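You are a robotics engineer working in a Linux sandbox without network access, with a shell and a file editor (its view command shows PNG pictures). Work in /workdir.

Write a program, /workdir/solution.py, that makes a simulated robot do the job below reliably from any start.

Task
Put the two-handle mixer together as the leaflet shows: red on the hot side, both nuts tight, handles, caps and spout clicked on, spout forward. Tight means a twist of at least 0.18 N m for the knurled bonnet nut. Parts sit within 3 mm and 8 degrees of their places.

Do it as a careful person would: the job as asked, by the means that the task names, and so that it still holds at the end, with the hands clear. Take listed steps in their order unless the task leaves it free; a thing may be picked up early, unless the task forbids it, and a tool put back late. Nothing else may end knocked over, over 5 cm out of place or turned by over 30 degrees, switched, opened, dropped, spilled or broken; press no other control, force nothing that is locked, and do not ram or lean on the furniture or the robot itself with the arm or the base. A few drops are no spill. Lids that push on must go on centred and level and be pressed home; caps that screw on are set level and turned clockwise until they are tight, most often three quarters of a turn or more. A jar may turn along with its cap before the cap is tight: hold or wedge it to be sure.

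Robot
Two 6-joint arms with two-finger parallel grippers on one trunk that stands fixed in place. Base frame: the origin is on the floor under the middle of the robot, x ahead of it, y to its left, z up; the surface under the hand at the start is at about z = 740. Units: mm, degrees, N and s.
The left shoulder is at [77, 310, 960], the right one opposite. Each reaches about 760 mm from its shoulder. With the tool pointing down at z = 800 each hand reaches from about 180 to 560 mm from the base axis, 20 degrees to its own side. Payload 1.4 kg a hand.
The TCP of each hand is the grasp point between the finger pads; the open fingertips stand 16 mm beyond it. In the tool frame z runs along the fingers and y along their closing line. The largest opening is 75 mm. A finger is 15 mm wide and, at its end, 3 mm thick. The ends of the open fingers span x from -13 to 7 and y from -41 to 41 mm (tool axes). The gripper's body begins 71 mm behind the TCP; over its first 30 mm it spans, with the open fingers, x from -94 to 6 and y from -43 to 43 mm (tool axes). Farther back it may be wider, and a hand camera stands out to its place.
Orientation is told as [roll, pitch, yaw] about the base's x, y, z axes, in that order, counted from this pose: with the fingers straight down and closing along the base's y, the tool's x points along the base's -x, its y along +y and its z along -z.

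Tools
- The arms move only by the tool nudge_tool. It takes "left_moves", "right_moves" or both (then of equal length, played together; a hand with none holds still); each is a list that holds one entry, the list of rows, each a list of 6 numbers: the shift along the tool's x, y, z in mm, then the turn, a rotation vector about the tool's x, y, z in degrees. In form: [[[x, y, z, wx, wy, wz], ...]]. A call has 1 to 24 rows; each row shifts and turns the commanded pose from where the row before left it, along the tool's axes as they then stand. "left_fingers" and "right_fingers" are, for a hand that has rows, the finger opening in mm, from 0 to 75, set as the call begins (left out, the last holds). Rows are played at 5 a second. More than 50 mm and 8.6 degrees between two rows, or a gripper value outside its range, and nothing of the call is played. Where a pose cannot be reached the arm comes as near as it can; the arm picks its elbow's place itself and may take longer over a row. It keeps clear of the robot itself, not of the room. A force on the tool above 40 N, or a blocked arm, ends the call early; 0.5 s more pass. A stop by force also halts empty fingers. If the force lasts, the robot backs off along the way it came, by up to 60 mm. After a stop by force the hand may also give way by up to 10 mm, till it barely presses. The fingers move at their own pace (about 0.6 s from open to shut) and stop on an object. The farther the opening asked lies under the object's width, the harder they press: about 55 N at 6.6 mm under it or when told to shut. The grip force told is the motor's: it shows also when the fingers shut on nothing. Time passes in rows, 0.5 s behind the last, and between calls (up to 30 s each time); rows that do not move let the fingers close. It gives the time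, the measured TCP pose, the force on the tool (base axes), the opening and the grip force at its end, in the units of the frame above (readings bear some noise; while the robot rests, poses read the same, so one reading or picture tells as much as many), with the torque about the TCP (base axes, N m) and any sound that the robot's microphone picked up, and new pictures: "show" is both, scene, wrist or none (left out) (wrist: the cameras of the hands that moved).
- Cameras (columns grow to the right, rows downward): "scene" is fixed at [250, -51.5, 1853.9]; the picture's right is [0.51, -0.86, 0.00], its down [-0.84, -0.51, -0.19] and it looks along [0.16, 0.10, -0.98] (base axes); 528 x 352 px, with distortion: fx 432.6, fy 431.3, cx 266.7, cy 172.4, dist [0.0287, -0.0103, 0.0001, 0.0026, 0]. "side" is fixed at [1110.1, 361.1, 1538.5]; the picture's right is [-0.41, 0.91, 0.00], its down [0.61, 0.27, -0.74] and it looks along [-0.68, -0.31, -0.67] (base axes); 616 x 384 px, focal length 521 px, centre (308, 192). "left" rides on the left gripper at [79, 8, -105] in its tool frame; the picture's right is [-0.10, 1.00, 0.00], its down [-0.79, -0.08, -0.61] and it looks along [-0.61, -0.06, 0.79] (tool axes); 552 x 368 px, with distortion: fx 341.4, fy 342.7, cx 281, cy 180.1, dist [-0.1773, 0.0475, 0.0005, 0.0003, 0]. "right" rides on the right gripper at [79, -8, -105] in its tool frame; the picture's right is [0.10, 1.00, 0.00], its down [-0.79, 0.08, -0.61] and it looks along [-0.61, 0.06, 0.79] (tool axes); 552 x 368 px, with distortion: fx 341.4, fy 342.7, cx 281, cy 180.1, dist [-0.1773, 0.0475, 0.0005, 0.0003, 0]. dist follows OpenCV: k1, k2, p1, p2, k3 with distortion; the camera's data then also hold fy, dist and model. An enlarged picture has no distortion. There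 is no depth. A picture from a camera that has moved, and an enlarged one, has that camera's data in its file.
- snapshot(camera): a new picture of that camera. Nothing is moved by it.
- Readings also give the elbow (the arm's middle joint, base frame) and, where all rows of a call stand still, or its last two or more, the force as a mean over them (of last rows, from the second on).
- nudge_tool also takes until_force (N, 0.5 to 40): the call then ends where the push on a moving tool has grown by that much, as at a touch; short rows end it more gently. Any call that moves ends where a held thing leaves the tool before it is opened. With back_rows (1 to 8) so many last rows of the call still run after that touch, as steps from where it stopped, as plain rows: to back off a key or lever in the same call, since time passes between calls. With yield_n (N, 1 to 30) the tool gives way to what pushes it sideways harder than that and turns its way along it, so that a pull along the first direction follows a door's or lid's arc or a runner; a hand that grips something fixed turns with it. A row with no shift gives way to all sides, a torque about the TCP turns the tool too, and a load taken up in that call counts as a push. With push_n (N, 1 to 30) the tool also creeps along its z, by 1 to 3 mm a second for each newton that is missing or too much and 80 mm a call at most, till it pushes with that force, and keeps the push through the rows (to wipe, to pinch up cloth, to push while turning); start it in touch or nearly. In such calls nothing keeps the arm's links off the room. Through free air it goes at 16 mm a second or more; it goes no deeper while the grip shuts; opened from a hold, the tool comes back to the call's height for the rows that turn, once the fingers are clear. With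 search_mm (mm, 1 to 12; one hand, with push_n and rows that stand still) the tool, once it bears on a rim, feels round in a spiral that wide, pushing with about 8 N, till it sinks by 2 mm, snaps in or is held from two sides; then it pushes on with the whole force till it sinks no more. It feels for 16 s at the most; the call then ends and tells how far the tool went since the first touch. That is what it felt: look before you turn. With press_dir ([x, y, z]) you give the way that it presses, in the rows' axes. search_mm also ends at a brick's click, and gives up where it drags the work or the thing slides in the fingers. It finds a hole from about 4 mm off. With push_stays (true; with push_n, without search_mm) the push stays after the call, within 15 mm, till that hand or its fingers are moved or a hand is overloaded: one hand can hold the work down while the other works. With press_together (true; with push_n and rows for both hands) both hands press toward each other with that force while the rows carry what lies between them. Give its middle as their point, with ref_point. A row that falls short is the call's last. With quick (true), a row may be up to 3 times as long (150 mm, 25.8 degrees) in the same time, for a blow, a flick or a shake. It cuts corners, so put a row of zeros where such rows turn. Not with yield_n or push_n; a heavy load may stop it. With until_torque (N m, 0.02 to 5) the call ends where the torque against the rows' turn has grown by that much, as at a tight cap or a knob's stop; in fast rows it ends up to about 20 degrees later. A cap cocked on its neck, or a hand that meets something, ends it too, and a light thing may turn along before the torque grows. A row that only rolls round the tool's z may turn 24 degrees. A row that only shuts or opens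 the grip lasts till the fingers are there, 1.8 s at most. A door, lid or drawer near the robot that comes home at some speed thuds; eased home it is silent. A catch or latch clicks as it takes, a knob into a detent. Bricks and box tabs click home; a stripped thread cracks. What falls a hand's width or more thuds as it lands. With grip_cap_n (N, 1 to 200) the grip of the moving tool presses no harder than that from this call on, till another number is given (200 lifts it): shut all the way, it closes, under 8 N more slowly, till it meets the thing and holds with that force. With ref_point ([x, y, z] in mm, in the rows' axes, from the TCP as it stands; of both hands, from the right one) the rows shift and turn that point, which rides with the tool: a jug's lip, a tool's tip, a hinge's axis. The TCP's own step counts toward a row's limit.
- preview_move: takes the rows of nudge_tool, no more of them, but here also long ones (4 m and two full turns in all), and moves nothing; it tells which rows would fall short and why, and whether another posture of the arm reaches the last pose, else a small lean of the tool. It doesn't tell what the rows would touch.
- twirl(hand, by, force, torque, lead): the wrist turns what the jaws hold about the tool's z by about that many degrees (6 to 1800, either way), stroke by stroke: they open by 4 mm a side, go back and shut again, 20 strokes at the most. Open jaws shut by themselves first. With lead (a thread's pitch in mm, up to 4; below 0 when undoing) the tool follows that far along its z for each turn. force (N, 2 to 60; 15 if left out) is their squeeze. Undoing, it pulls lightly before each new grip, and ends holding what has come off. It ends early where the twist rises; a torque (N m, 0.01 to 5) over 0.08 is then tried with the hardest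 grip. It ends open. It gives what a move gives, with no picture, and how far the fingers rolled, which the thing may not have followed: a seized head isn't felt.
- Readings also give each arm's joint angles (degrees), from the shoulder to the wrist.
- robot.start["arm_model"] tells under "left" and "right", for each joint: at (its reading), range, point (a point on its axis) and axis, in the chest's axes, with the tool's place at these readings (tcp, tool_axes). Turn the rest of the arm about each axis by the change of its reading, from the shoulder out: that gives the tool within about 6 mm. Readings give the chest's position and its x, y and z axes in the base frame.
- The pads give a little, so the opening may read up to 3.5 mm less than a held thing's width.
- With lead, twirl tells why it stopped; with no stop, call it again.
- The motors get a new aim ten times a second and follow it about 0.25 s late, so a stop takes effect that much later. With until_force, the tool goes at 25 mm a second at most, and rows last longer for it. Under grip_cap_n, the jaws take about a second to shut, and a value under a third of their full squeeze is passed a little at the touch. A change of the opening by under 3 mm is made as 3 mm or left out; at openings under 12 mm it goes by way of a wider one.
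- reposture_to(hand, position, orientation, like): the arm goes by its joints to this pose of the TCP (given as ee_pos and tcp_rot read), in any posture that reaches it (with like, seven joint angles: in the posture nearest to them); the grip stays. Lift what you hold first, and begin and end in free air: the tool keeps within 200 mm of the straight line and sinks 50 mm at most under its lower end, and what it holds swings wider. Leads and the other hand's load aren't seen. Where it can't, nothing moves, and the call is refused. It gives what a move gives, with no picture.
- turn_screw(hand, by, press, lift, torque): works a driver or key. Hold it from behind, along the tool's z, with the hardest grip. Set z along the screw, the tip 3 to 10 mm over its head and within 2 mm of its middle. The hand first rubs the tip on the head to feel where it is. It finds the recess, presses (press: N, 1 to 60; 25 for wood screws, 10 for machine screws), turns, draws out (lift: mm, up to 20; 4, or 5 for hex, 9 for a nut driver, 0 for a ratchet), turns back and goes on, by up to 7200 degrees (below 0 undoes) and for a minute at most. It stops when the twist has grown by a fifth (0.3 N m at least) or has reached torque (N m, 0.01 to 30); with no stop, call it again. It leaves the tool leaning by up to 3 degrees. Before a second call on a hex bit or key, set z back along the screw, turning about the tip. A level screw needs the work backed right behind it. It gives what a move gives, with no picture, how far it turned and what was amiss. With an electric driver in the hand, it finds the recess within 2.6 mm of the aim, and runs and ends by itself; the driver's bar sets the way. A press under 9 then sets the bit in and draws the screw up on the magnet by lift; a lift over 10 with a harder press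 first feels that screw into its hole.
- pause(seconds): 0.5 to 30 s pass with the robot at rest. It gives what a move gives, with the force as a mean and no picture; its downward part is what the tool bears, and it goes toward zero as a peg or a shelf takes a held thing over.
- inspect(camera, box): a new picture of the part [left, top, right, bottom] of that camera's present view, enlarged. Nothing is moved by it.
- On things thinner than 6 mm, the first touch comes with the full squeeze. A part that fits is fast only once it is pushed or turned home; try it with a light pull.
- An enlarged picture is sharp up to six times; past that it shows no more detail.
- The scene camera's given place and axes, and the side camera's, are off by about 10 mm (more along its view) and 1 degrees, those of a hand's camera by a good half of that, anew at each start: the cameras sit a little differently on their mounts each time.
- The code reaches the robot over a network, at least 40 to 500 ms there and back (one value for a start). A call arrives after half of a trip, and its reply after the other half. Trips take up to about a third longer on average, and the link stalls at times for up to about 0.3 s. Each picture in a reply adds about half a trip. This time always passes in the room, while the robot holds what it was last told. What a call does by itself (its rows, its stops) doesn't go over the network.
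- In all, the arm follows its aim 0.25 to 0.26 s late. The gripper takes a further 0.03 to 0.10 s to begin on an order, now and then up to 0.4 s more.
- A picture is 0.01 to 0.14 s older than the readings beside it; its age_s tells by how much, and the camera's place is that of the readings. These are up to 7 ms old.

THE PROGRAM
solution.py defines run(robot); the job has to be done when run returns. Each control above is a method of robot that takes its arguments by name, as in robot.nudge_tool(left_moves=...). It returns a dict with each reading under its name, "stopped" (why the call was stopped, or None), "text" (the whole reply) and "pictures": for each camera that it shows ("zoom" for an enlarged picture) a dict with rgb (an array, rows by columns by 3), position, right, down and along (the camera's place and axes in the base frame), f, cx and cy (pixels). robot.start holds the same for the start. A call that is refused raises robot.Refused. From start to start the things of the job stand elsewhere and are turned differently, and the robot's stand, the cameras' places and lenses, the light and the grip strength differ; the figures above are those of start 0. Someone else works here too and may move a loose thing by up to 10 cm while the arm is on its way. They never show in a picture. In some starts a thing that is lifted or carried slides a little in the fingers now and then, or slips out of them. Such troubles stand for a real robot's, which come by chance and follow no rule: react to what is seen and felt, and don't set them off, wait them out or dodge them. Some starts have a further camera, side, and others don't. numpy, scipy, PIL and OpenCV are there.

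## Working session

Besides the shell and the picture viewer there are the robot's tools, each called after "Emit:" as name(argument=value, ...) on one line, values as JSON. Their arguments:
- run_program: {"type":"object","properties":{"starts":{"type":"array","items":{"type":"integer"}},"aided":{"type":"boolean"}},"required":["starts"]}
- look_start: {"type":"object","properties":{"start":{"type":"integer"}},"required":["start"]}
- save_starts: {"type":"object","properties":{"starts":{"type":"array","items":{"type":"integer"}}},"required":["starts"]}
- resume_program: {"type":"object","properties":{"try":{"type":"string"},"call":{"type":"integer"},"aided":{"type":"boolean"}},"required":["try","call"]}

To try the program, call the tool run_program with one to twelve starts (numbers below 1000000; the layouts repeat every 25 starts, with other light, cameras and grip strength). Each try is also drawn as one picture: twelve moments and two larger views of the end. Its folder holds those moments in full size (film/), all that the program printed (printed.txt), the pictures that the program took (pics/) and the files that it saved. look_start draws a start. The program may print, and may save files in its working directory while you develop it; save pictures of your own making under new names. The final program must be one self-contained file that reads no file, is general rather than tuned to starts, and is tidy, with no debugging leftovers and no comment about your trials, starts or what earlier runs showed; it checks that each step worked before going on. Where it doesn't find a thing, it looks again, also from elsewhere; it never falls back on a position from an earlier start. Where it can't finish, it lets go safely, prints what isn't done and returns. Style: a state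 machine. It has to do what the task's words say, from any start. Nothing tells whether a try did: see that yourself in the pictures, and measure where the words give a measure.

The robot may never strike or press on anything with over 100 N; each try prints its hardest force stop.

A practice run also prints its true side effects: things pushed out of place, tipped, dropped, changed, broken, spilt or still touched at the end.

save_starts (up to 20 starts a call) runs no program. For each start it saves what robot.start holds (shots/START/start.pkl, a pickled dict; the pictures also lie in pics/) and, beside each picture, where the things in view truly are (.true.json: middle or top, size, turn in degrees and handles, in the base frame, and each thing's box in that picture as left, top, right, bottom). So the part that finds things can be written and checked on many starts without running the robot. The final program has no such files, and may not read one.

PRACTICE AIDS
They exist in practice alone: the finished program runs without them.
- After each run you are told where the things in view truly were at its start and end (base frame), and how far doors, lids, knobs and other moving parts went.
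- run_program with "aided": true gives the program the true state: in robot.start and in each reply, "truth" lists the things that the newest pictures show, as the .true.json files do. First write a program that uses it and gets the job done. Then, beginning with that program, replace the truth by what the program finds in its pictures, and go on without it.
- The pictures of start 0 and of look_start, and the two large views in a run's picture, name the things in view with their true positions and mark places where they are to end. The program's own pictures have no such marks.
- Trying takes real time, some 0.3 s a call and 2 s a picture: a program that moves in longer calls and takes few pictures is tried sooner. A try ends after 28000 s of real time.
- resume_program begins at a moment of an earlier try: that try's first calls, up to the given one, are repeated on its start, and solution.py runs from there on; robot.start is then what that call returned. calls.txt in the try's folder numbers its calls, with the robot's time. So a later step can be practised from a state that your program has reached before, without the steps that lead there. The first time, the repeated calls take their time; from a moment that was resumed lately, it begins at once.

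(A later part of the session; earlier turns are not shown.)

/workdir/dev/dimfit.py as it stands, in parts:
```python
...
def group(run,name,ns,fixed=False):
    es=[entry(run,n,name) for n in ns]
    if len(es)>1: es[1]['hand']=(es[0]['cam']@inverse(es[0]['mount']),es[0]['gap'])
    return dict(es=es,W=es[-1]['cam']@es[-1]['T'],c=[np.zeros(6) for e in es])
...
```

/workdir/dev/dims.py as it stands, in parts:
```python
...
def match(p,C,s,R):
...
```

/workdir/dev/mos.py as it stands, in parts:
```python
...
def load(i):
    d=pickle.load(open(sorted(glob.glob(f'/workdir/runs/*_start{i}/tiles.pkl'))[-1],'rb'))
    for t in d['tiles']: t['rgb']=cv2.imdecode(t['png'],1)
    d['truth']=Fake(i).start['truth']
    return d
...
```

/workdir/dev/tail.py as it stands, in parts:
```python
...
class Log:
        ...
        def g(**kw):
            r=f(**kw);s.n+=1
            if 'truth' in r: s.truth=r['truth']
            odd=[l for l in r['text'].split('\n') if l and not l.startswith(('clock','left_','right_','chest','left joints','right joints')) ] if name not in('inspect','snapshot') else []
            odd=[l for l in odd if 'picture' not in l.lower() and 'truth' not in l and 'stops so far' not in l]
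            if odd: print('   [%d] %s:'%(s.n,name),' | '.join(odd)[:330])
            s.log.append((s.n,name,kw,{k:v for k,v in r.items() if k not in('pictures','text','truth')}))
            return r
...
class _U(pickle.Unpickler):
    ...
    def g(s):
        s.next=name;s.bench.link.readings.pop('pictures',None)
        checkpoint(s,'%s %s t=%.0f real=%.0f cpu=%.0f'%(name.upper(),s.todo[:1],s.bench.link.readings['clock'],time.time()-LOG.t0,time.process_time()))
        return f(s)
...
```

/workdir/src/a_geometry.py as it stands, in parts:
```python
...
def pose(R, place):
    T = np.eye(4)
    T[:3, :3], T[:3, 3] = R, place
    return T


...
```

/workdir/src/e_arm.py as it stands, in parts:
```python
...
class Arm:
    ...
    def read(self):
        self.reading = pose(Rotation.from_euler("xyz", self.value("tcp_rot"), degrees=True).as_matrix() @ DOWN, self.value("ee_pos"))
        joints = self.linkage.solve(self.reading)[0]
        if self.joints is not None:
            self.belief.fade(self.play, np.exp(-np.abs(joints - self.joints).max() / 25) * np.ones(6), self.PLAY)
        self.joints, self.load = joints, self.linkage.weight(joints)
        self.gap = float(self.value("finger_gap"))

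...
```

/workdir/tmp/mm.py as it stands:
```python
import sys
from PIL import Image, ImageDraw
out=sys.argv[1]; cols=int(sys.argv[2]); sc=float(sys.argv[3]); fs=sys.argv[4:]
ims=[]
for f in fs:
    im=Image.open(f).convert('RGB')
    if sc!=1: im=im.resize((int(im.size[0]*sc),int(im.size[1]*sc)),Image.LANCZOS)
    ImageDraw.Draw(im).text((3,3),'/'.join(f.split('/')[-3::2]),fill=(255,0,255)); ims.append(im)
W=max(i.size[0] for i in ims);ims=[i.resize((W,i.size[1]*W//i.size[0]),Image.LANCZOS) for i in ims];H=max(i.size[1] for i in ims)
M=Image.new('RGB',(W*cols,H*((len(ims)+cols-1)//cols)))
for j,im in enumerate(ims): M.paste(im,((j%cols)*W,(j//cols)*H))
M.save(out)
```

```bash
cd /workdir/runs; grep -n "  body \[" 034_start4/log.txt | cut -c1-400 | sed 's/.*cold cap/cold cap/' | cut -c1-100; ls 034_start4/p*.jpg | tail -3;  ls 034_start7/p*.jpg | tail -3; sed -n 270,326p 034_start7/log.txt | grep -v settle | cut -c1-200; python3 ../tmp/mm.py ../tmp/a.png 1 1.2 $(ls 034_start4/p*.jpg | tail -1) $(ls 034_start7/p*.jpg | tail -1)
```

```text
cold cap']
cold cap']
cold cap']
cold cap']
cold cap']
cold cap']
cold cap']
cold cap']
cold cap']
cold cap']
cold cap']
cold cap']
cold cap']
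cold cap']
cold cap']
cold cap']
cold cap']
cold cap']
cold cap']
cold cap']
034_start4/p0971.jpg
034_start4/p0986.jpg
034_start4/p1001.jpg
034_start7/p1008.jpg
034_start7/p1023.jpg
034_start7/p1038.jpg
398    grasp hot nut right 47 (5, 54.4, np.float64(14.329161935142185))
400   see r hot nut ok 0.71 off [-1.3  3.3  1.3  1.3 -0.5 -0.1] moved [-0.   0.1  0.1  0.2 -0.1 -0. ] sur 12
403   see r hot nut ok 0.71 off [-0.4  0.6  0.9  0.5 -0.7 -0. ] moved [ 0.   0.   0.   0.1 -0.1 -0. ] sur 4
409    shut 31.3 51.9
410    lift 5.0 [-0.68 -0.92 -4.65] [-1.6 -0.5 -0.6]
411    lift 10.0 [-0.85 -1.19 -6.32] [-1.4 -2.3 -1.6]
412    lift 15.0 [-1.13 -0.57 -8.1 ] [ 9.4 12.  -3.1]
412 == OFFER ['hot nut'] t=500 real=542 cpu=59
414   see r body ok 0.52/0.52 off [-1.4  0.3  0.  -0.   0.1  0.3] moved [-0. -0.  0.  0.  0.  0.] sur 2
415   see rz body ok 0.58 off [ 0.2 -0.1  0.2  0.1  0.1  0.1] moved [0. 0. 0. 0. 0. 0.] sur 1
415   see rz hot cartridge ok 0.58 off [-0.  -0.   0.1  0.1  0.3 -0.1] moved [-0.   0.  -0.   0.   0.1 -0. ] sur 0
415   see rz hot nut ok 0.64 off [-0.1 -0.7  0.9 -0.  -0.1 -0. ] moved [-0.1 -0.3  0.4  0.  -0.1  0. ] sur 1
415 == INSERT ['hot nut'] t=504 real=552 cpu=60
418   see rz body ok 0.55 off [ 0.4  0.2  0.1 -0.   0.1 -0.1] moved [-0.  0.  0.  0.  0. -0.] sur 2
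418   see rz hot cartridge ok 0.54 off [-0.1  0.4  0.3  0.   0.1  0. ] moved [-0.   0.1  0.  -0.   0.   0.1] sur 3
418   see rz hot nut ok 0.64 off [-0.  -0.5  0.6 -0.1 -0.  -0. ] moved [-0.  -0.1  0.2 -0.  -0.  -0. ] sur 0
422    lower 124.7 [ -0.3   1.3 126.2] [ 0.4 -0.3  0.1]
423    lower 121.7 [ -0.2   1.  122.6] [ 0.1 -0.4  0.2]
424    lower 118.7 [ -0.5   0.7 118.9] [2.9 4.2 1.1]
425    lower 115.7 [  0.3  -0.8 115.6] [-0.8 -2.4 -0.6]
426    lower 109.7 [  0.3   0.7 111.1] [0.4 0.5 0.5]
427    lower 103.7 [  0.7   0.7 104.7] [0.3 0.2 0.1]
428    lower 97.7 [ 1.   0.  98.3] [-2.  -2.3 -0.6]
429    lower 91.7 [ 0.4 -0.3 92. ] [-0.2 -1.4  0.6]
430    lower 85.7 [-0.4  0.1 86.7] [-1.3 -1.5  0.7]
431    lower 82.7 [-0.2  0.5 83.7] [0.7 0.1 1. ]
432    lower 79.7 [-0.6  0.4 83.6] [1.1 0.9 3.5]
433    lower 76.7 [-0.3  0.5 83.5] [0.6 1.6 3.8]
434    lower 73.7 [-0.5  0.5 83.3] [0.8 0.6 6. ]
434 == FASTEN ['hot nut'] t=527 real=585 cpu=60
443    stroke 168 0.12 [-0.56  1.1  -1.76] 31.3
452    stroke 167 0.15 [-0.95  1.65 -0.97] 31.9
460    stroke 168 0.15 [-0.57  1.05 -1.38] 31.6
467    stroke 167 0.16 [-2.05  1.87 -1.27] 31.3
475    stroke 167 0.12 [-1.02  1.4  -0.26] 32.1
484    stroke 167 0.14 [-1.44  1.04 -1.33] 31.3
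   [493] nudge_tool: stopped in row 12 (right hand): the torque grew by the amount asked; the commanded pose is now the measured one
493    stroke 84 -0.14 [-1.24 -0.16  0.08] 32.1
494    extra 4.0 0.6 0.31
495    extra 6.0 1.7 0.46
497    tight 1089.541384491387
497 == CHECK ['hot nut'] t=654 real=748 cpu=61
498   see r body ok 0.49/0.50 off [-1.5  0.4  0.  -0.2  0.3  0.6] moved [-0. -0.  0.  0.  0.  0.] sur 4
499   see rz body ok 0.46 off [-0.2 -0.2  0.3 -0.   0.1  0. ] moved [-0.  0.  0.  0.  0.  0.] sur 1
499   see rz hot nut ok 0.60 off [ 0.6 -0.7  2.7  0.8  0.2 -0. ] moved [-0.  -0.2  1.1  0.4 -0.  -0. ] sur 2
499    INSPECT hot nut [ 0.23 -0.09  0.66  0.31  0.44  0.04]
```

View /workdir/tmp/a.png

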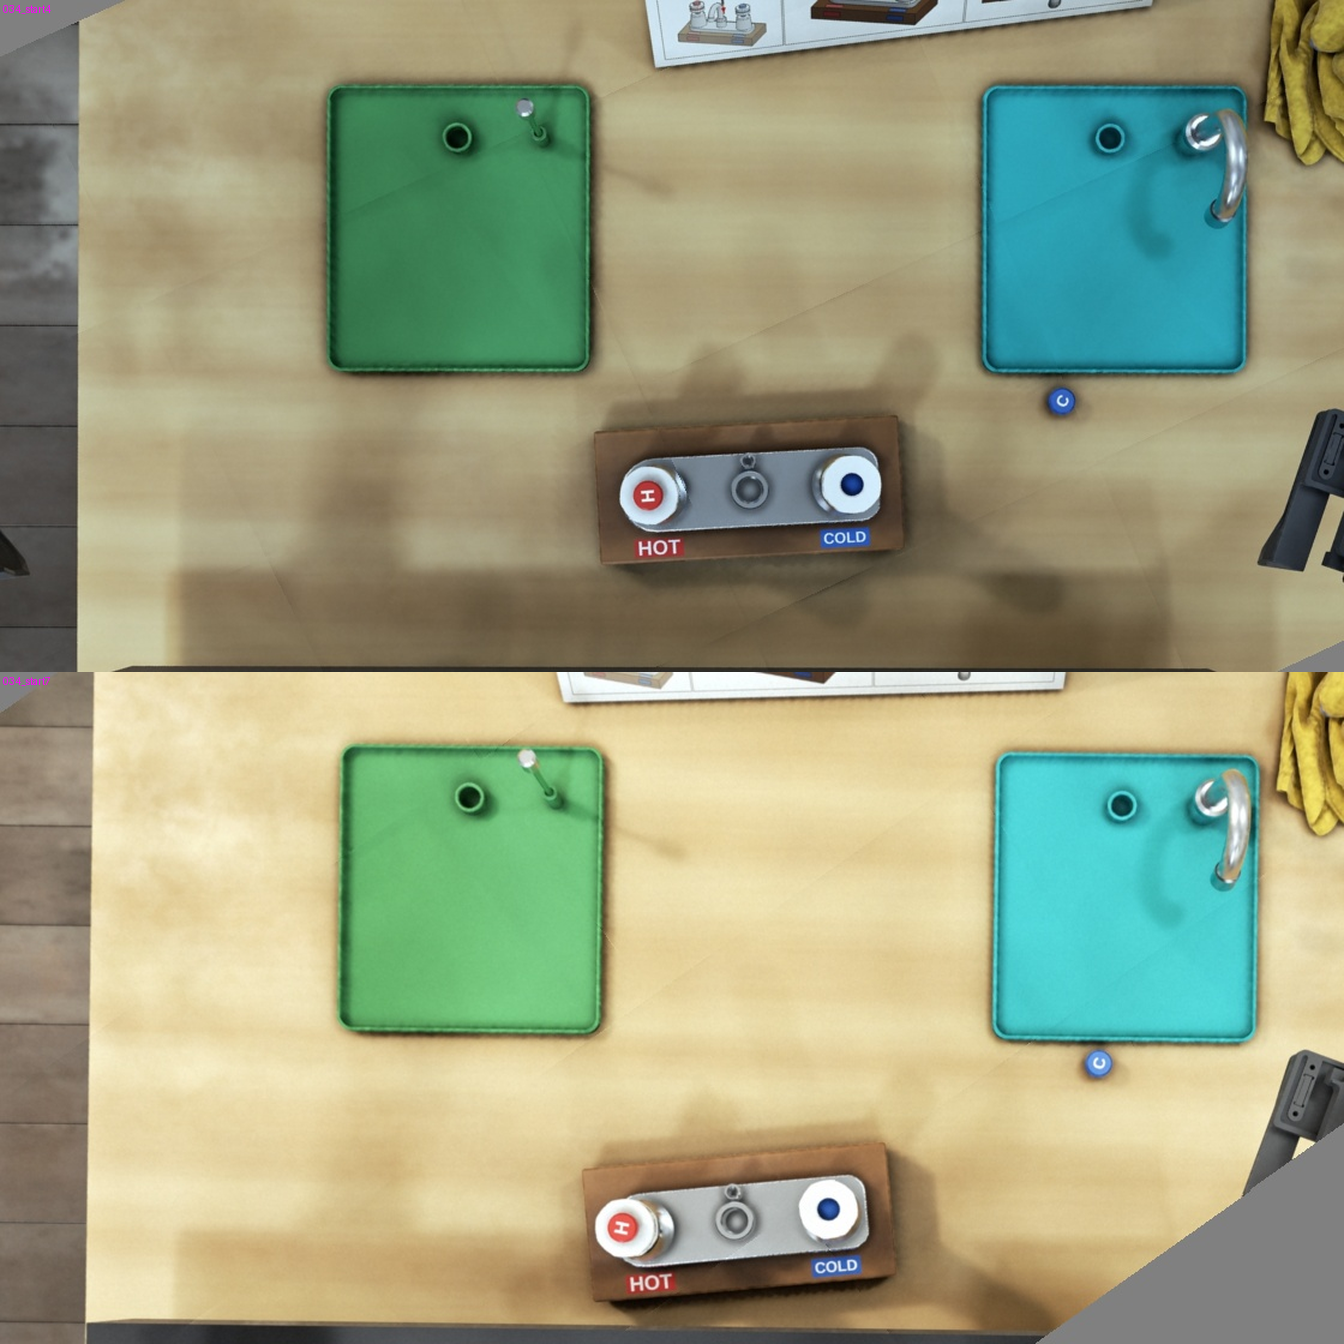

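```bash
cd /workdir/runs; grep "  body \[" 034_start4/log.txt | tail -1 | cut -c1-300; grep "  body \[" 034_start7/log.txt | tail -1 | cut -c1-300; awk '/== FETCH \[.rod/{c++} c>=1' 034_start9/log.txt | head -110 | cut -c1-200
```

```text
1002   body [301.1 -64.7 -87. ] {'cold cartridge': [[371, -315]], 'seat': [[595, 179]]} missing ['cold cap']
1039   body [250.6 -58.3 -85. ] {'cold cartridge': [[378, -359]], 'seat': [[607, 169]]} missing ['cold cap']
1068 == FETCH ['rod'] t=1262 real=1633 cpu=137
1069   see sz rod ok 0.37/0.37 off [ 0.3 -0.3  0.   0.1 -0.3  0. ] moved [ 0.2 -0.2  0.   0.1 -0.3 -0. ] sur 0
1069    grasp rod left -18 (30, 35, np.float64(30.0))
1070   see l rod ok 0.35/0.34 off [-1.8 -0.  -1.   0.6  0.7  0. ] moved [-0.6  0.9 -0.4  0.6  0.4 -0. ] sur 2
1072    settle 1 [0.9 1.7 0.8] [ 0.4  1.4 -2.1  0.7 -0.2 -0.3]
1073   see l rod ok 0.32/0.32 off [ 0.4 -0.5  0.2  0.1 -0.1 -0. ] moved [ 0.1 -0.1  0.2  0.1 -0.1 -0. ] sur 1
1076    settle 2 [-1.3  0.1 -2.6] [ 0.8  1.9 -2.5  1.2 -0.3 -0.4]
1081    settle 4 [-1.3 -0.4 -3.3] [ 0.7  1.2 -2.5  1.2 -0.4 -0.3]
1082    shut 12.7 27.5
1083    lift 16.666666666666668 [-2.41  0.07 -5.78] [-1.9  0.1 -1.4]
1084    lift 33.333333333333336 [-3.19  0.84 -2.51] [-13.4   4.4  -2.9]
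1085    lift 50.0 [-0.38 -0.37  0.03] [-3.8  0.3 -0.4]
1085 == OFFER ['rod'] t=1292 real=1656 cpu=138
1088   see r body ok 0.52/0.50 off [ 2.3 -0.3 -1.9 -0.2 -0.3 -0.2] moved [ 0. -0.  0.  0.  0.  0.] sur 3
1088   see l body NO 0.00/0.00 off [0. 0. 0. 0. 0. 0.] moved [0. 0. 0. 0. 0. 0.] sur 3
1089   see l body ok 0.36 off [-1.  -0.5 -0.3 -0.1  0.1 -0. ] moved [-0.  0.  0.  0.  0.  0.] sur 0
1089   see l rod ok 0.31/0.31 off [-0.  -0.   0.8 -0.5 -0.  -0. ] moved [-0.   0.   0.7 -0.5 -0.   0. ] sur 0
1090   see rz body ok 0.50 off [ 0.  -0.1 -0.2  0.2 -0.1 -0. ] moved [-0. -0.  0.  0.  0. -0.] sur 1
1090   see rz rod ok 0.39/0.48 off [-0.   2.1 12.  -0.3 -0.1  0. ] moved [-0.   2.1 11.9 -0.3 -0.1  0. ] sur 260
1090 == INSERT ['rod'] t=1300 real=1669 cpu=140
1093   see l body ok 0.47 off [-0.5  0.6  0.   0.1  0.1  0. ] moved [ 0.  0.  0.  0.  0. -0.] sur 1
1093   see l rod ok 0.25/0.38 off [-1.1  6.5  1.6  2.7  0.6 -0.1] moved [-0.6  0.3  1.4 -0.2  0.   0. ] sur 16
1094   see rz body ok 0.52 off [-0.1  0.1 -0.   0.  -0.1 -0.2] moved [-0.  0.  0.  0.  0. -0.] sur 1
1094   see rz rod ok 0.17/0.45 off [-0.   2.9 -0.5  3.4 -0.1  0. ] moved [-0.   0.9  0.3  1.3  0.   0.3] sur 20
1103    settle 8 [ 1.2  0.4 -1.2] [ 0.1  0.3 -0.1 -2.4 -2.3 -0.6]
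1104    lower 73.8 [-0.7  0.6 73.7] [ 1.1 -0.6  2.6]
1105    lower 70.8 [-0.7  0.6 72.1] [0.6 0.1 1.3]
1106    lower 67.8 [-0.5  0.4 69.5] [0.2 0.4 2.6]
1107    lower 64.8 [-0.7  0.  65.9] [0.5 0.7 2.2]
1108    lower 58.8 [ 0.4  4.3 65.1] [0.3 1.3 2.2]
1109    lower 52.8 [ 1.5 11.6 64.1] [-0.1  1.   3.8]
1112   see l body ok 0.37 off [ 2.9 -1.2  0.5 -0.  -0.3  0.1] moved [-0. -0.  0.  0.  0. -0.] sur 9
1112   see l rod ok 0.22/0.26 off [-0.1 -0.   0.2 -0.1  0.3  0.3] moved [-0.1 -0.   0.1 -0.   0.2  0.5] sur 1
1113   see rz body ok 0.52 off [ 0.2  0.4 -0.2 -0.  -0.1 -0.2] moved [-0.  0.  0.  0.  0.  0.] sur 3
1113   see rz rod ok 0.29/0.30 off [ 0.   0.4  0.1 -0.3 -0.1  0. ] moved [ 0.   0.2 -0.1 -0.2  0.   0. ] sur 4
1122    settle 8 [-1.8  0.7  0.6] [ 0.3 -0.3  0.  -0.4 -0.2 -0.3]
1123    lower 67.7 [ 0.4 -2.1 70.3] [ 1.1 -0.6  2.4]
1124    lower 64.7 [ 1.4  0.4 68.6] [ 3.7 -6.1  1.2]
1125    lower 61.7 [ 0.5  0.4 65.3] [-1.8  2.4 -1.7]
1126    lower 55.7 [ 1.4  2.8 64.1] [-0.7  2.4  2.4]
1127    lower 49.7 [ 2.   7.  63.4] [0.3 0.6 3.8]
1130   see l body ok 0.52 off [-0.8  0.8  0.1  0.1  0.1 -0. ] moved [0. 0. 0. 0. 0. 0.] sur 2
1130   see l rod ok 0.26/0.34 off [-0.5  7.7  0.4  2.3  0.7 -0. ] moved [-0.2  6.8  0.4  1.8  0.4  0.1] sur 23
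1131   see rz body ok 0.53 off [ 0.1  0.1 -0.1  0.1 -0.1 -0.1] moved [-0. -0.  0.  0.  0. -0.] sur 1
1131   see rz rod NO 0.12/0.14 off [-0.1 -2.   0.7 -0.7 -0.1 -0. ] moved [0. 0. 0. 0. 0. 0.] sur 1
1140    settle 8 [ 0.1  0.2 -1. ] [-0.1  0.1  0.2 -2.4 -1.7 -0.6]
1141    lower 65.4 [-1.4  2.7 66.2] [-3.9  6.5 -0.1]
1142    lower 59.4 [ 1.   5.2 63.4] [ 1.2 -0.5  2.3]
1143    lower 53.4 [ 2.6  9.8 62.1] [ 1.3 -0.6  4.1]
1144    lower 47.4 [ 3.5 14.8 60.8] [0.  0.  4.5]
1147   see l body ok 0.46 off [ 0.7 -1.   0.2 -0.  -0.  -0.1] moved [-0. -0.  0.  0.  0. -0.] sur 2
1147   see l rod ok 0.34/0.39 off [-0.2  1.8  0.   1.   0.5  0.1] moved [-0.1  1.2 -0.   0.7  0.2  0.4] sur 1
1148   see rz body ok 0.51 off [-0.2  0.3  0.1  0.  -0.1 -0.2] moved [-0.  0.  0.  0.  0. -0.] sur 2
1148   see rz rod NO 0.12/0.11 off [-0.1 -1.3 -0.2 -0.5  0.1  0. ] moved [0. 0. 0. 0. 0. 0.] sur 2
1157    settle 8 [-0.2 -0.2  1.1] [ 0.  -0.3  0.3 -1.1 -0.2 -0.7]
1158    lower 61.9 [ 0.  -0.7 64.6] [ 1.  -1.6  0.9]
1159    lower 55.9 [-1.   0.4 60.7] [-0.1 -0.4  1.4]
1160    lower 49.9 [-1.4  3.1 59.4] [ 1.  -2.7  4.3]
1164   see l body ok 0.52 off [-0.6  0.5  0.1  0.1 -0.  -0. ] moved [ 0.  0.  0.  0.  0. -0.] sur 1
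1164   see l rod ok 0.38/0.42 off [ 0.4  0.2  0.1 -0.2  0.1  0.2] moved [ 0.2  1.1 -0.1  0.3  0.1  0.9] sur 5
1165   see rz body ok 0.54 off [-0.1  0.1  0.   0.  -0.1 -0.2] moved [-0.  0.  0.  0.  0. -0.] sur 1
1165   see rz rod NO 0.07/0.07 off [ 0.1  0.7 -0.3 -0.4  0.  -0. ] moved [0. 0. 0. 0. 0. 0.] sur 1
1172    settle 6 [-0.1 -0.4  1.4] [-0.   0.1  0.2 -0.8 -0.4 -0.9]
1173    lower 60.8 [ 1.2  0.8 64.4] [ 2.5 -6.   1.8]
1174    lower 54.8 [ 0.9  2.2 59. ] [0.1 0.3 3. ]
1175    lower 48.8 [-0.2  5.4 56.6] [-3.6  5.1  0.9]
1176    lower 45.8 [ 0.4  5.7 56.4] [-0.1  0.1  4.3]
1179   see l body ok 0.49 off [-0.2  1.1  0.5  0.1 -0.2  0. ] moved [-0.  0.  0.  0.  0. -0.] sur 4
1179   see l rod ok 0.33/0.40 off [ 0.6 -1.1  0.1 -0.6 -0.2  0. ] moved [ 0.2  0.7  0.   0.4 -0.1  1.2] sur 8
1180   see rz body ok 0.48 off [ 0.1  0.2 -0.1  0.1 -0.1 -0.2] moved [-0.  0.  0.  0.  0. -0.] sur 1
1180   see rz rod ok 0.22/0.01 off [-0.3 -2.   1.3  0.8 -0.1  0.1] moved [-0.2 -1.8  1.3  0.8 -0.1  0.3] sur 6
1189    settle 8 [0.2 0.3 0.5] [-0.   0.1  0.2 -0.6 -0.3 -0.9]
1190    lower 56.9 [-1.5 -0.2 59.2] [ 0.6 -0.7  1.7]
1191    lower 50.9 [-1.2  1.2 55.8] [-0.3 -1.2  2.1]
1192    lower 47.9 [-1.   3.4 54.2] [-4.7  5.2  0.4]
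1193    lower 44.9 [ 0.1  5.2 53.1] [0.3 0.3 3.6]
1194    lower 41.9 [ 0.3  8.  51.6] [ 0.6 -2.6  3.5]
1194 == FASTEN ['rod'] t=1404 real=1892 cpu=146
1194 == CHECK ['rod'] t=1404 real=1892 cpu=146
   [1196] nudge_tool: heard: thud
1197   see l body ok 0.49/0.53 off [ 0.4 -0.6 -0.  -0.1 -0.  -0. ] moved [-0. -0.  0.  0.  0. -0.] sur 0
1198   see l body ok 0.41 off [-0.6 -0.2 -0.2 -0.  -0.1  0.1] moved [-0.  0.  0.  0.  0.  0.] sur 2
1198   see l rod NO 0.10/0.18 off [ -2.2   2.8 -10.2   5.   -6.8  -0. ] moved [0. 0. 0. 0. 0. 0.] sur 2
1199   see rz body ok 0.44 off [ 0.1 -0.2 -0.1  0.   0.1 -0.1] moved [ 0. -0.  0.  0.  0. -0.] sur 0
1199   see rz rod NO 0.13/0.14 off [-0.4 -0.7  6.8  3.  -1.5  0. ] moved [0. 0. 0. 0. 0. 0.] sur 0
1199    INSPECT rod None
Trouble: the rod is not in its place.
1199 == RECOVER ['rod'] t=1410 real=1902 cpu=147
1199 == SURVEY ['rod'] t=1410 real=1902 cpu=147
1216   see sz body ok 0.51/0.51 off [ 0.  -0.1  0.   0.1 -0.  -0.1] moved [-0. -0.  0.  0.  0. -0.] sur 1
1216   body [270.8 -42.4 -86.6] {'seat': [[600, -417], [606, 195]]} missing []
1216 == FETCH ['rod'] t=1418 real=1916 cpu=151
1217   see sz rod NO 0.06/0.12 off [-4.1 -2.6 -0.1  0.6 -1.4  0. ] moved [0. 0. 0. 0. 0. 0.] sur 1
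1217    grasp rod left -18 (30, 35, np.float64(30.0))
1218   see l rod NO 0.03/0.05 off [-1.5  0.4 -0.1  1.1  1.  -0. ] moved [0. 0. 0. 0. 0. 0.] sur 1
Trouble: the rod is not where it was.
1218 == RECOVER ['rod'] t=1428 real=1923 cpu=152
1218 == SURVEY ['rod'] t=1428 real=1923 cpu=152
1234   see sz body ok 0.50/0.50 off [ 0.1 -0.   0.   0.1  0.  -0.1] moved [ 0. -0.  0.  0.  0. -0.] sur 1
1234   body [270.8 -42.4 -86.6] {'seat': [[600, -417], [606, 195]]} missing []
1234 == FETCH ['rod'] t=1432 real=1933 cpu=155
1235   see sz rod NO 0.05/0.13 off [ 7.8 -0.7 -0.4  1.2  2.9 -0. ] moved [0. 0. 0. 0. 0. 0.] sur 1
1235    grasp rod left -18 (30, 35, np.float64(30.0))
1236   see l rod NO 0.04/0.04 off [-0.6 -0.5 -0.1  0.3 -2.   0. ] moved [0. 0. 0. 0. 0. 0.] sur 1
Trouble: the rod is not where it was.
1236 == RECOVER ['rod'] t=1442 real=1940 cpu=156
1236 == SURVEY ['rod'] t=1442 real=1940 cpu=156
1252   see sz body ok 0.50/0.50 off [ 0.1 -0.   0.   0.1  0.  -0.1] moved [ 0. -0.  0.  0.  0. -0.] sur 1
1252   body [270.8 -42.4 -86.6] {'seat': [[600, -417], [606, 195]]} missing []
1252 == FETCH ['rod'] t=1445 real=1950 cpu=160
```

```bash
cd /workdir/runs/034_start9; python3 ../../tmp/mm.py ../../tmp/a.png 2 1.0 v1070_l_rod.jpg v1073_l_rod.jpg v1089_l_rod.jpg v1090_r_rod.jpg v1093_l_rod.jpg v1094_r_rod.jpg
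```

```text
(no output)
```

View /workdir/tmp/a.png

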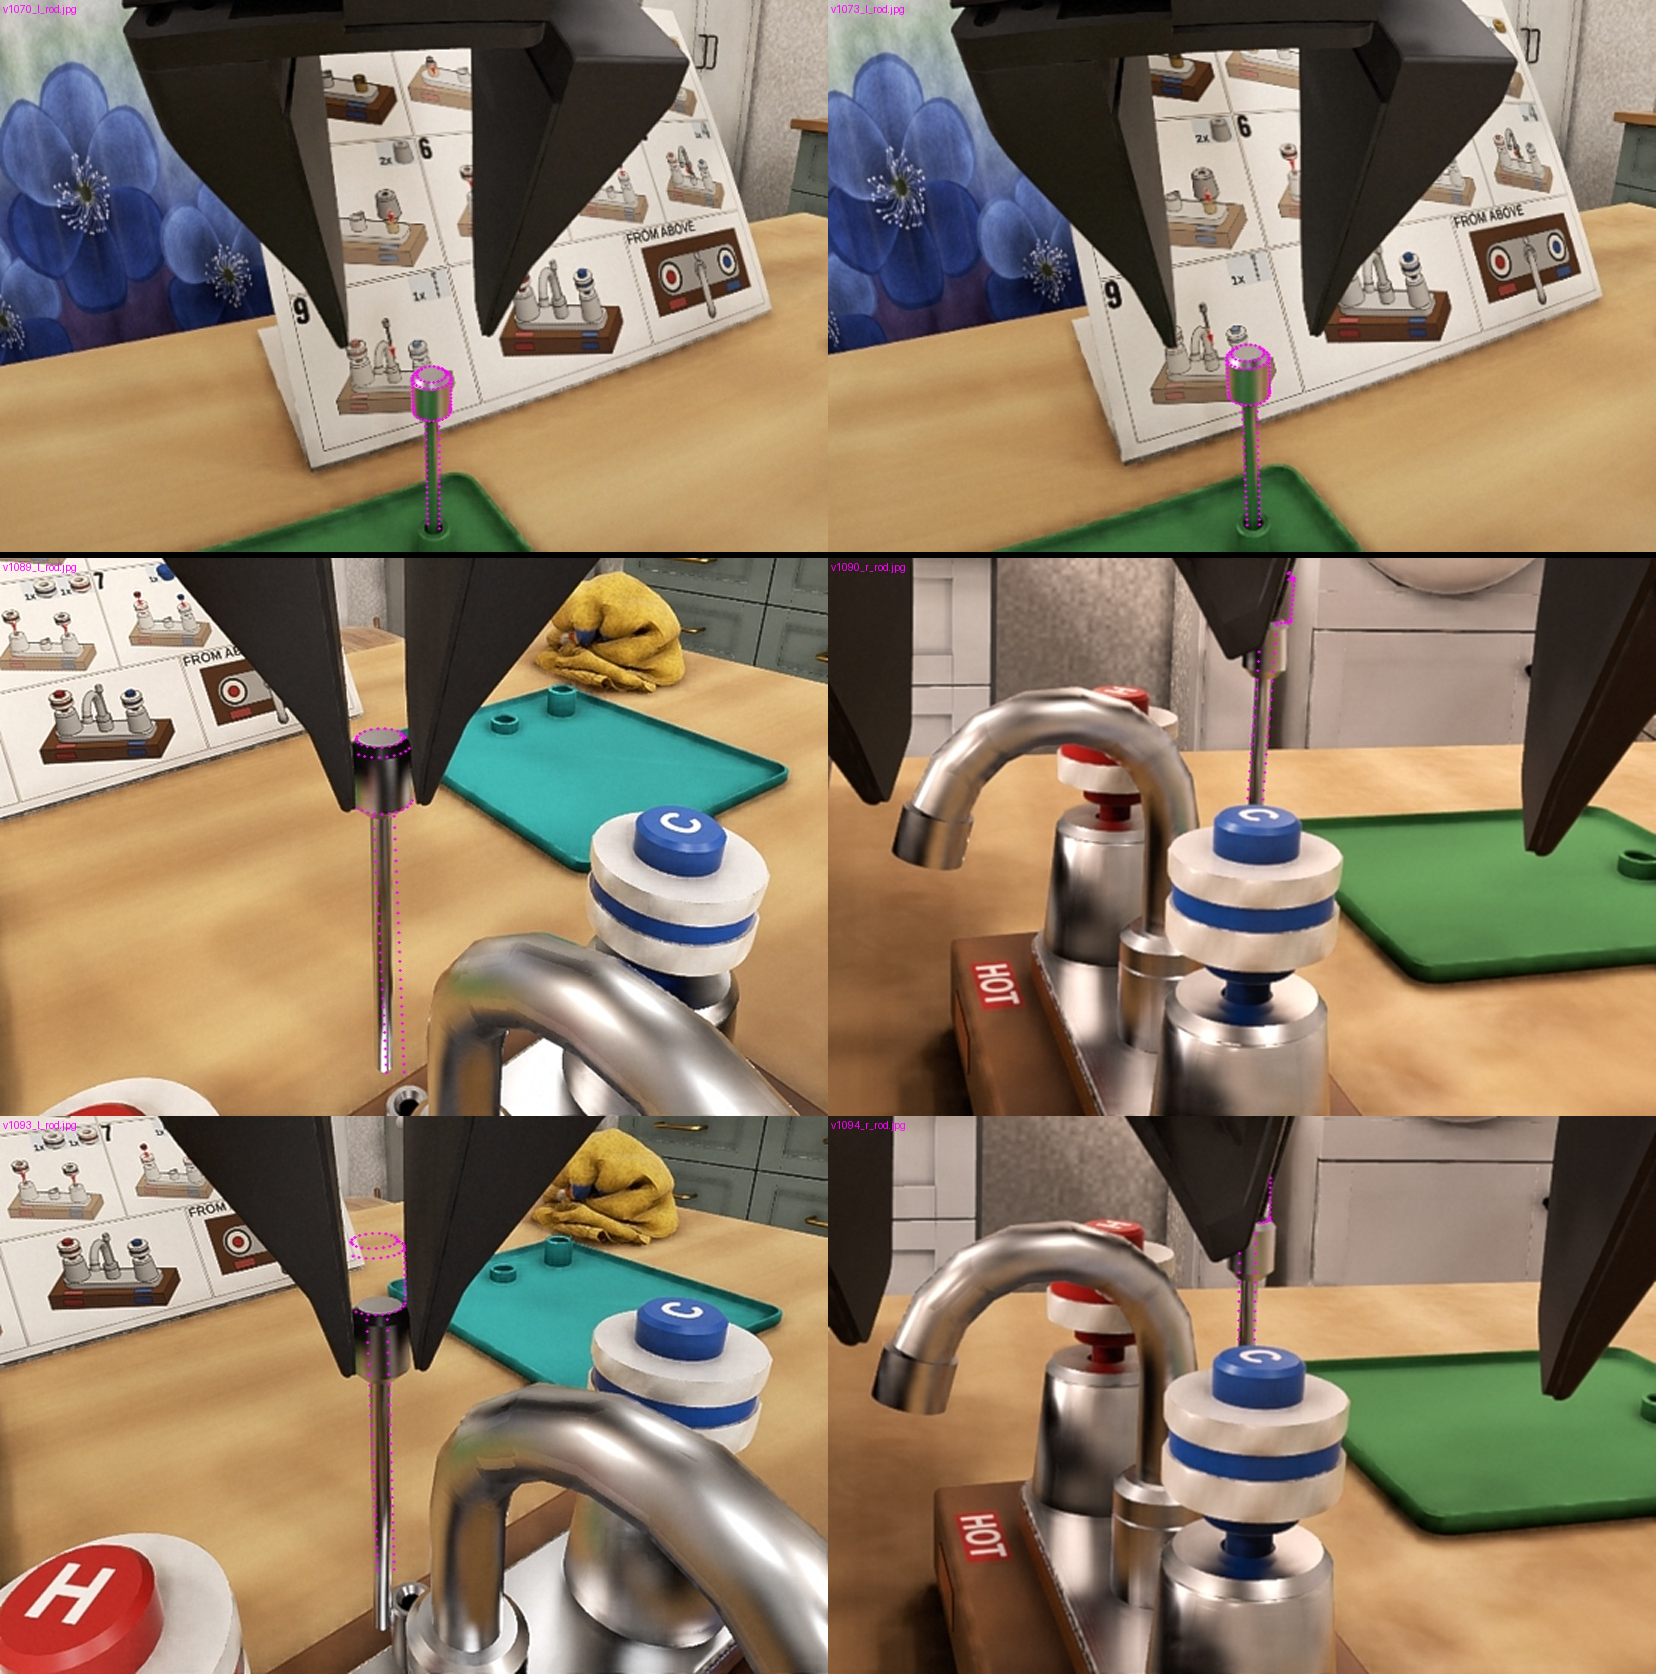

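```bash
cd /workdir/runs; grep -E "see .* sur ([2-9][0-9]|[0-9]{3,})$" 034_start*/log.txt | grep -v " rod " | grep " ok " | cut -c5-200 | head -60; echo; grep -E " NO " 034_start*/log.txt | grep -v " rod " | awk '{print $3,$4,$5,$6}' | sed 's/NO.*//' | sort | uniq -c | sort -rn | head -20; grep -h "heard" 034_start*/log.txt | sed 's/.*nudge_tool: //' | sort | uniq -c
```

```text
start1/log.txt:766   see rz hot handle ok 0.46/0.63 off [ 0.1  0.2  2.  -0.4  1.  -0. ] moved [-0.   0.2  1.9 -0.2  0.4 -0. ] sur 30
start22/log.txt:1112   see lz spout ok 0.50/0.51 off [ 0.1  0.   3.7 -0.8  0.   0.3] moved [ 0.  -0.1  3.5 -0.7 -0.   0.3] sur 21

     41 rz body 
     37 lz body 
     14 rz cold cartridge 
     11 lz hot cartridge 
      4 l body 
      1 r cold handle 
     26 heard: snap
      1 heard: thud
```

```bash
cd /workdir/runs; cat > ../dev/stat.py <<'E'
import sys,re,glob
for d in sorted(glob.glob('/workdir/runs/%s*'%sys.argv[1])):
    L=open(d+'/log.txt').read().split('\n');out=[];cur=None
    for l in L:
        m=re.match(r"(\d+) == (\w+) \[(.*?)\]",l)
        if m:
            st=m.group(2)
            if st=='FETCH': cur=[m.group(3).strip("'"),0,0,''];out.append(cur)
            continue
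        if not cur: continue
        if ' grasp ' in l: g=re.search(r'(left|right) (-?\d+) \((\d+)',l);cur[3]='%s%s'%(g.group(1)[0],g.group(3))
        if st=='INSERT' and 'settle' in l: cur[1]+=1
        if st=='INSERT' and re.search(r'see . ?z? .*',l) and False: pass
        if l.startswith('Trouble'): cur[3]+='!'
    print(d.split('/')[-1],' '.join('%s:%s%s'%(''.join(w[0] if i==0 and len(c[0].split())>1 else w[:3] for i,w in enumerate(c[0].split())),c[3],'' if c[1]==1 else 'x%d'%c[1]) for c in out))
E
python3 ../dev/stat.py 034
```

```text
034_start1 hsea:l5!x0 hsea:l20 csea:r5 hcar:l25 ccar:r25 hnut:l0 cnut:r10 hbel:l15 cbel:r15 hhan:l15 chan:r0 hcap:l5 ccap:r5 spo:r25 rod:l25
034_start11 hsea:l5 csea:r5 hcar:l25 ccar:r25 hnut:l5 cnut:r10 hbel:l15 cbel:r15 hhan:l20 chan:r0!x0 chan:r10 hcap:l5 ccap:r5 spo:r25 rod:l30x2
034_start14 
034_start2 hsea:l5!x0 hsea:l5!x0 hsea:l5!x0 hsea:l5!x0 hsea:l5!x0
034_start22 hsea:l5 csea:r15 hcar:l25 ccar:r25 hnut:l5!x0 hnut:l5 cnut:r10 hbel:l15 cbel:r15 hhan:l10 chan:r0 hcap:l5 ccap:r10 spo:r25 rod:l25
034_start4 hsea:l5 csea:r5 hcar:l25 ccar:r25 hnut:r5 cnut:r0 hbel:l15 cbel:r15 hhan:l10 chan:r0 hcap:l10 ccap:!x0 ccap:!x0 ccap:!x0 ccap:!x0 ccap:!x0
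034_start7 hsea:l5 csea:r5 hcar:l25 ccar:r25 hnut:r5 cnut:r10 hbel:l15 cbel:r15 hhan:l15 chan:r0 hcap:!x0 hcap:l5 ccap:!x0 ccap:!x0 ccap:!x0 ccap:!x0 ccap:!x0
034_start9 hsea:l5 csea:r5 hcar:l25 ccar:r25 hnut:l0 cnut:r15 hbel:l15 cbel:r15 hhan:l10 chan:r0 hcap:l5 ccap:r5 spo:r25 rod:l30!x6 rod:l30!x0 rod:l30!x0 rod:l30!x0 rod:l30!x0
```

```bash
cd /workdir; cat dev/surv1.py; cat dev/mos.py | head -40; cat dev/off.py; ls runs/034_start4/pics | head -30; ls runs/034_start4/pics | wc -l; ls runs | tr '\n' ' '
```

```text
exec(open('/workdir/dev/mos.py').read())
class Cam: parent=None
for i in HAVE:
    d=load(i);c=Cam();c.T=camera_pose(d['whole']);pics=[Picture(t,c) for t in d['tiles']];t0=time.time()
    body=[t for t in d['truth'] if t['name']=='faucet body'][0];B=flat(*body['centre'][:2],TABLE,body['yaw'])
    bs=Plan(pics,37.6).bodies();off=bs[0][:2,3]-B[:2,3] if bs else 0
    out=f"{i} bodies {len(bs)} off {off} {wrap(bearing(bs[0][:3,0])-body["yaw"]) if bs else 0:.1f} trays {[round(bearing(Plan(pics,9).trays(k)[0][:3,0])) for k in SOCKETS]}"
    for kind in LOOKS:
        p=Plan(pics,LOOKS[kind][0]+2)
        for paint,words in ((('red',('hot','red')),('blue',('cold','blue'))) if 'paint' in str(LOOKS[kind]) else ((None,('',)),)):
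            tr=[np.array(t['centre'][:2])+off for t in d['truth'] if kind in t['name'] and any(w in t['name'] for w in words)]
            pk=[(s,x) for s,x in p.parts(kind,paint) if (np.abs(apply(inverse(B),[*(x-off),0])[:2])>(125,55)).any()]
            good=[max([s for s,x in pk if length(x-t)<16],default=0) for t in tr];bad=max([s for s,x in pk if min(length(x-t) for t in tr)>=16],default=0)
            out+=f" |{kind[:3]} {min(good)*100:.0f}/{bad*100:.0f}"
    print(out,'%.1fs'%(time.time()-t0))
exec(open('/workdir/dev/off.py').read())
HAVE=sorted({int(f.split('start')[1].split('/')[0]) for f in glob.glob('/workdir/runs/*_start*/tiles.pkl')})
def load(i):
    d=pickle.load(open(sorted(glob.glob(f'/workdir/runs/*_start{i}/tiles.pkl'))[-1],'rb'))
    for t in d['tiles']: t['rgb']=cv2.imdecode(t['png'],1)
    d['truth']=Fake(i).start['truth']
    return d
def mosaic(d,zoom=4):
    w=d['whole'];out=dict(f=w['f']*zoom,cx=w['cx']*zoom,cy=w['cy']*zoom);im=np.zeros((352*zoom,528*zoom,3),np.uint8)
    for t in d['tiles']:
        s=out['f']/t['f'];M=np.array([[s,0,out['cx']-s*t['cx']],[0,s,out['cy']-s*t['cy']]])
        cv2.warpAffine(t['rgb'],M,im.shape[1::-1],im,cv2.INTER_LINEAR,cv2.BORDER_TRANSPARENT)
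    out['rgb']=im;return out
def ortho(pic,C,z,xs,ys):
    X,Y=np.meshgrid(xs,ys,indexing='ij');return sample(pic.image,pic.project(apply(inverse(C),np.dstack([X,Y,X*0+z]))))
import pickle,json,glob,sys,time
exec(''.join(open(f).read() for f in sorted(glob.glob('/workdir/src/*.py'))))
np.set_printoptions(precision=1,suppress=True,linewidth=200)
class Fake:
    def __init__(s,i):
        s.start=pickle.load(open(f'/workdir/shots/{i}/start.pkl','rb'));seen={}
        for f in glob.glob(f'/workdir/shots/{i}/pics/*.true.json'):
            for t in json.load(open(f))['things']: seen[(t['name'],tuple(t['centre']))]=t
        s.start['truth']=list(seen.values())
def true_survey(b):
    for t in b.link.robot.start['truth']:
        n=t['name'];x,y,_=t['centre'];z=t['foot_top_z'][0];side='hot' if y>0 else 'cold'
        if n=='faucet body': b.add('body',body_shape(),flat(x,y,TABLE,t['yaw']),[6,6,0,0,0,2]);continue
        kind=next((k for k in SHAPES if k in n),None)
        if not kind: continue
        if kind=='spout': x,y=apply(flat(x,y,0,t['yaw']),(0,36,0))[:2]
        z=TABLE+(TRAY_FLOOR if z>742 else 0)
        b.add(kind if kind in('spout','rod') else side+' '+kind,SHAPES[kind],flat(x,y,z,t['yaw']),[6,6,.3,1,1,3])
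        if kind=='cartridge':
            c='green' if y>0 else 'teal';at=SOCKETS[c][side+' cartridge'];b.add(c,tray_shape(c),flat(x,y,TABLE,t['yaw'])@shift(-at[0],-at[1]),[6,6,0,0,0,2])
000_left.json
000_left.png
000_right.json
000_right.png
000_scene.json
000_scene.png
000_side.json
000_side.png
003_zoom.json
003_zoom.png
004_zoom.json
004_zoom.png
005_zoom.json
005_zoom.png
006_zoom.json
006_zoom.png
007_zoom.json
007_zoom.png
008_zoom.json
008_zoom.png
009_zoom.json
009_zoom.png
010_zoom.json
010_zoom.png
012_zoom.json
012_zoom.png
013_zoom.json
013_zoom.png
014_zoom.json
014_zoom.png
898
003_start0 004_start0 005_start0 005_start12 006_start0 007_start0 008_start0 009_start0 010_start0 011_start0 012_start0 012_start1 012_start3 013_start0 014_start0 015_start0 016_start0 017_start0 018_start0 019_start0 020_start0 021_start0 022_start0 023_start0 024_start0 025_start0 026_start0 027_start0 028_start0 029_start0 030_start0 030_start2 030_start5 030_start6 031_start1 031_start10 031_start11 031_start13 031_start16 031_start17 031_start20 031_start22 031_start23 031_start8 032_start0 033_start0 033_start16 033_start20 033_start6 034_start1 034_start11 034_start14 034_start2 034_start22 034_start4 034_start7 034_start9 
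```

```bash
cd /workdir; cat runs/034_start4/pics/003_zoom.json; echo; head -8 runs/034_start4/calls.txt | cut -c1-200; ls shots | tr '\n' ' '; cat > dev/tl.py <<'E'
exec(open('/workdir/dev/mos.py').read())
import os,re
from PIL import Image
class Cam: parent=None
def camera_pose(d):
    U,_,V=np.linalg.svd(np.c_[d['right'],d['down'],d['along']]);return pose(U@V,d['position'])
def pic(run,n):
    f=glob.glob(f'/workdir/runs/{run}/pics/{n:03d}_*.json')
    if not f: return None
    d=json.load(open(f[0]));d['rgb']=np.array(Image.open(f[0][:-4]+'png').convert('RGB'));return d
E
python3 - <<'E'
exec(open('/workdir/dev/tl.py').read())
import os
print(sorted(os.listdir('/workdir/runs/034_start4/pics'))[-12:])
E
```

```text
{"position": [310.0, -48.8, 1873.2], "right": [0.4094, -0.9124, 0.0], "down": [-0.9078, -0.4074, -0.1], "along": [0.0912, 0.0409, -0.995], "f": 1680.2, "cx": 1025.4, "cy": 662.3, "age_s": 0.059}
1 1.6 s nudge_tool
2 3.0 s nudge_tool
3 3.1 s inspect
4 3.4 s inspect
5 3.7 s inspect
6 4.0 s inspect
7 4.3 s inspect
8 4.7 s inspect
0 1 10 11 12 13 14 15 16 17 18 19 2 20 21 22 23 24 3 4 5 6 7 8 9 ['994_zoom.json', '994_zoom.png', '995_zoom.json', '995_zoom.png', '996_zoom.json', '996_zoom.png', '997_zoom.json', '997_zoom.png', '998_zoom.json', '998_zoom.png', '999_zoom.json', '999_zoom.png']
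```

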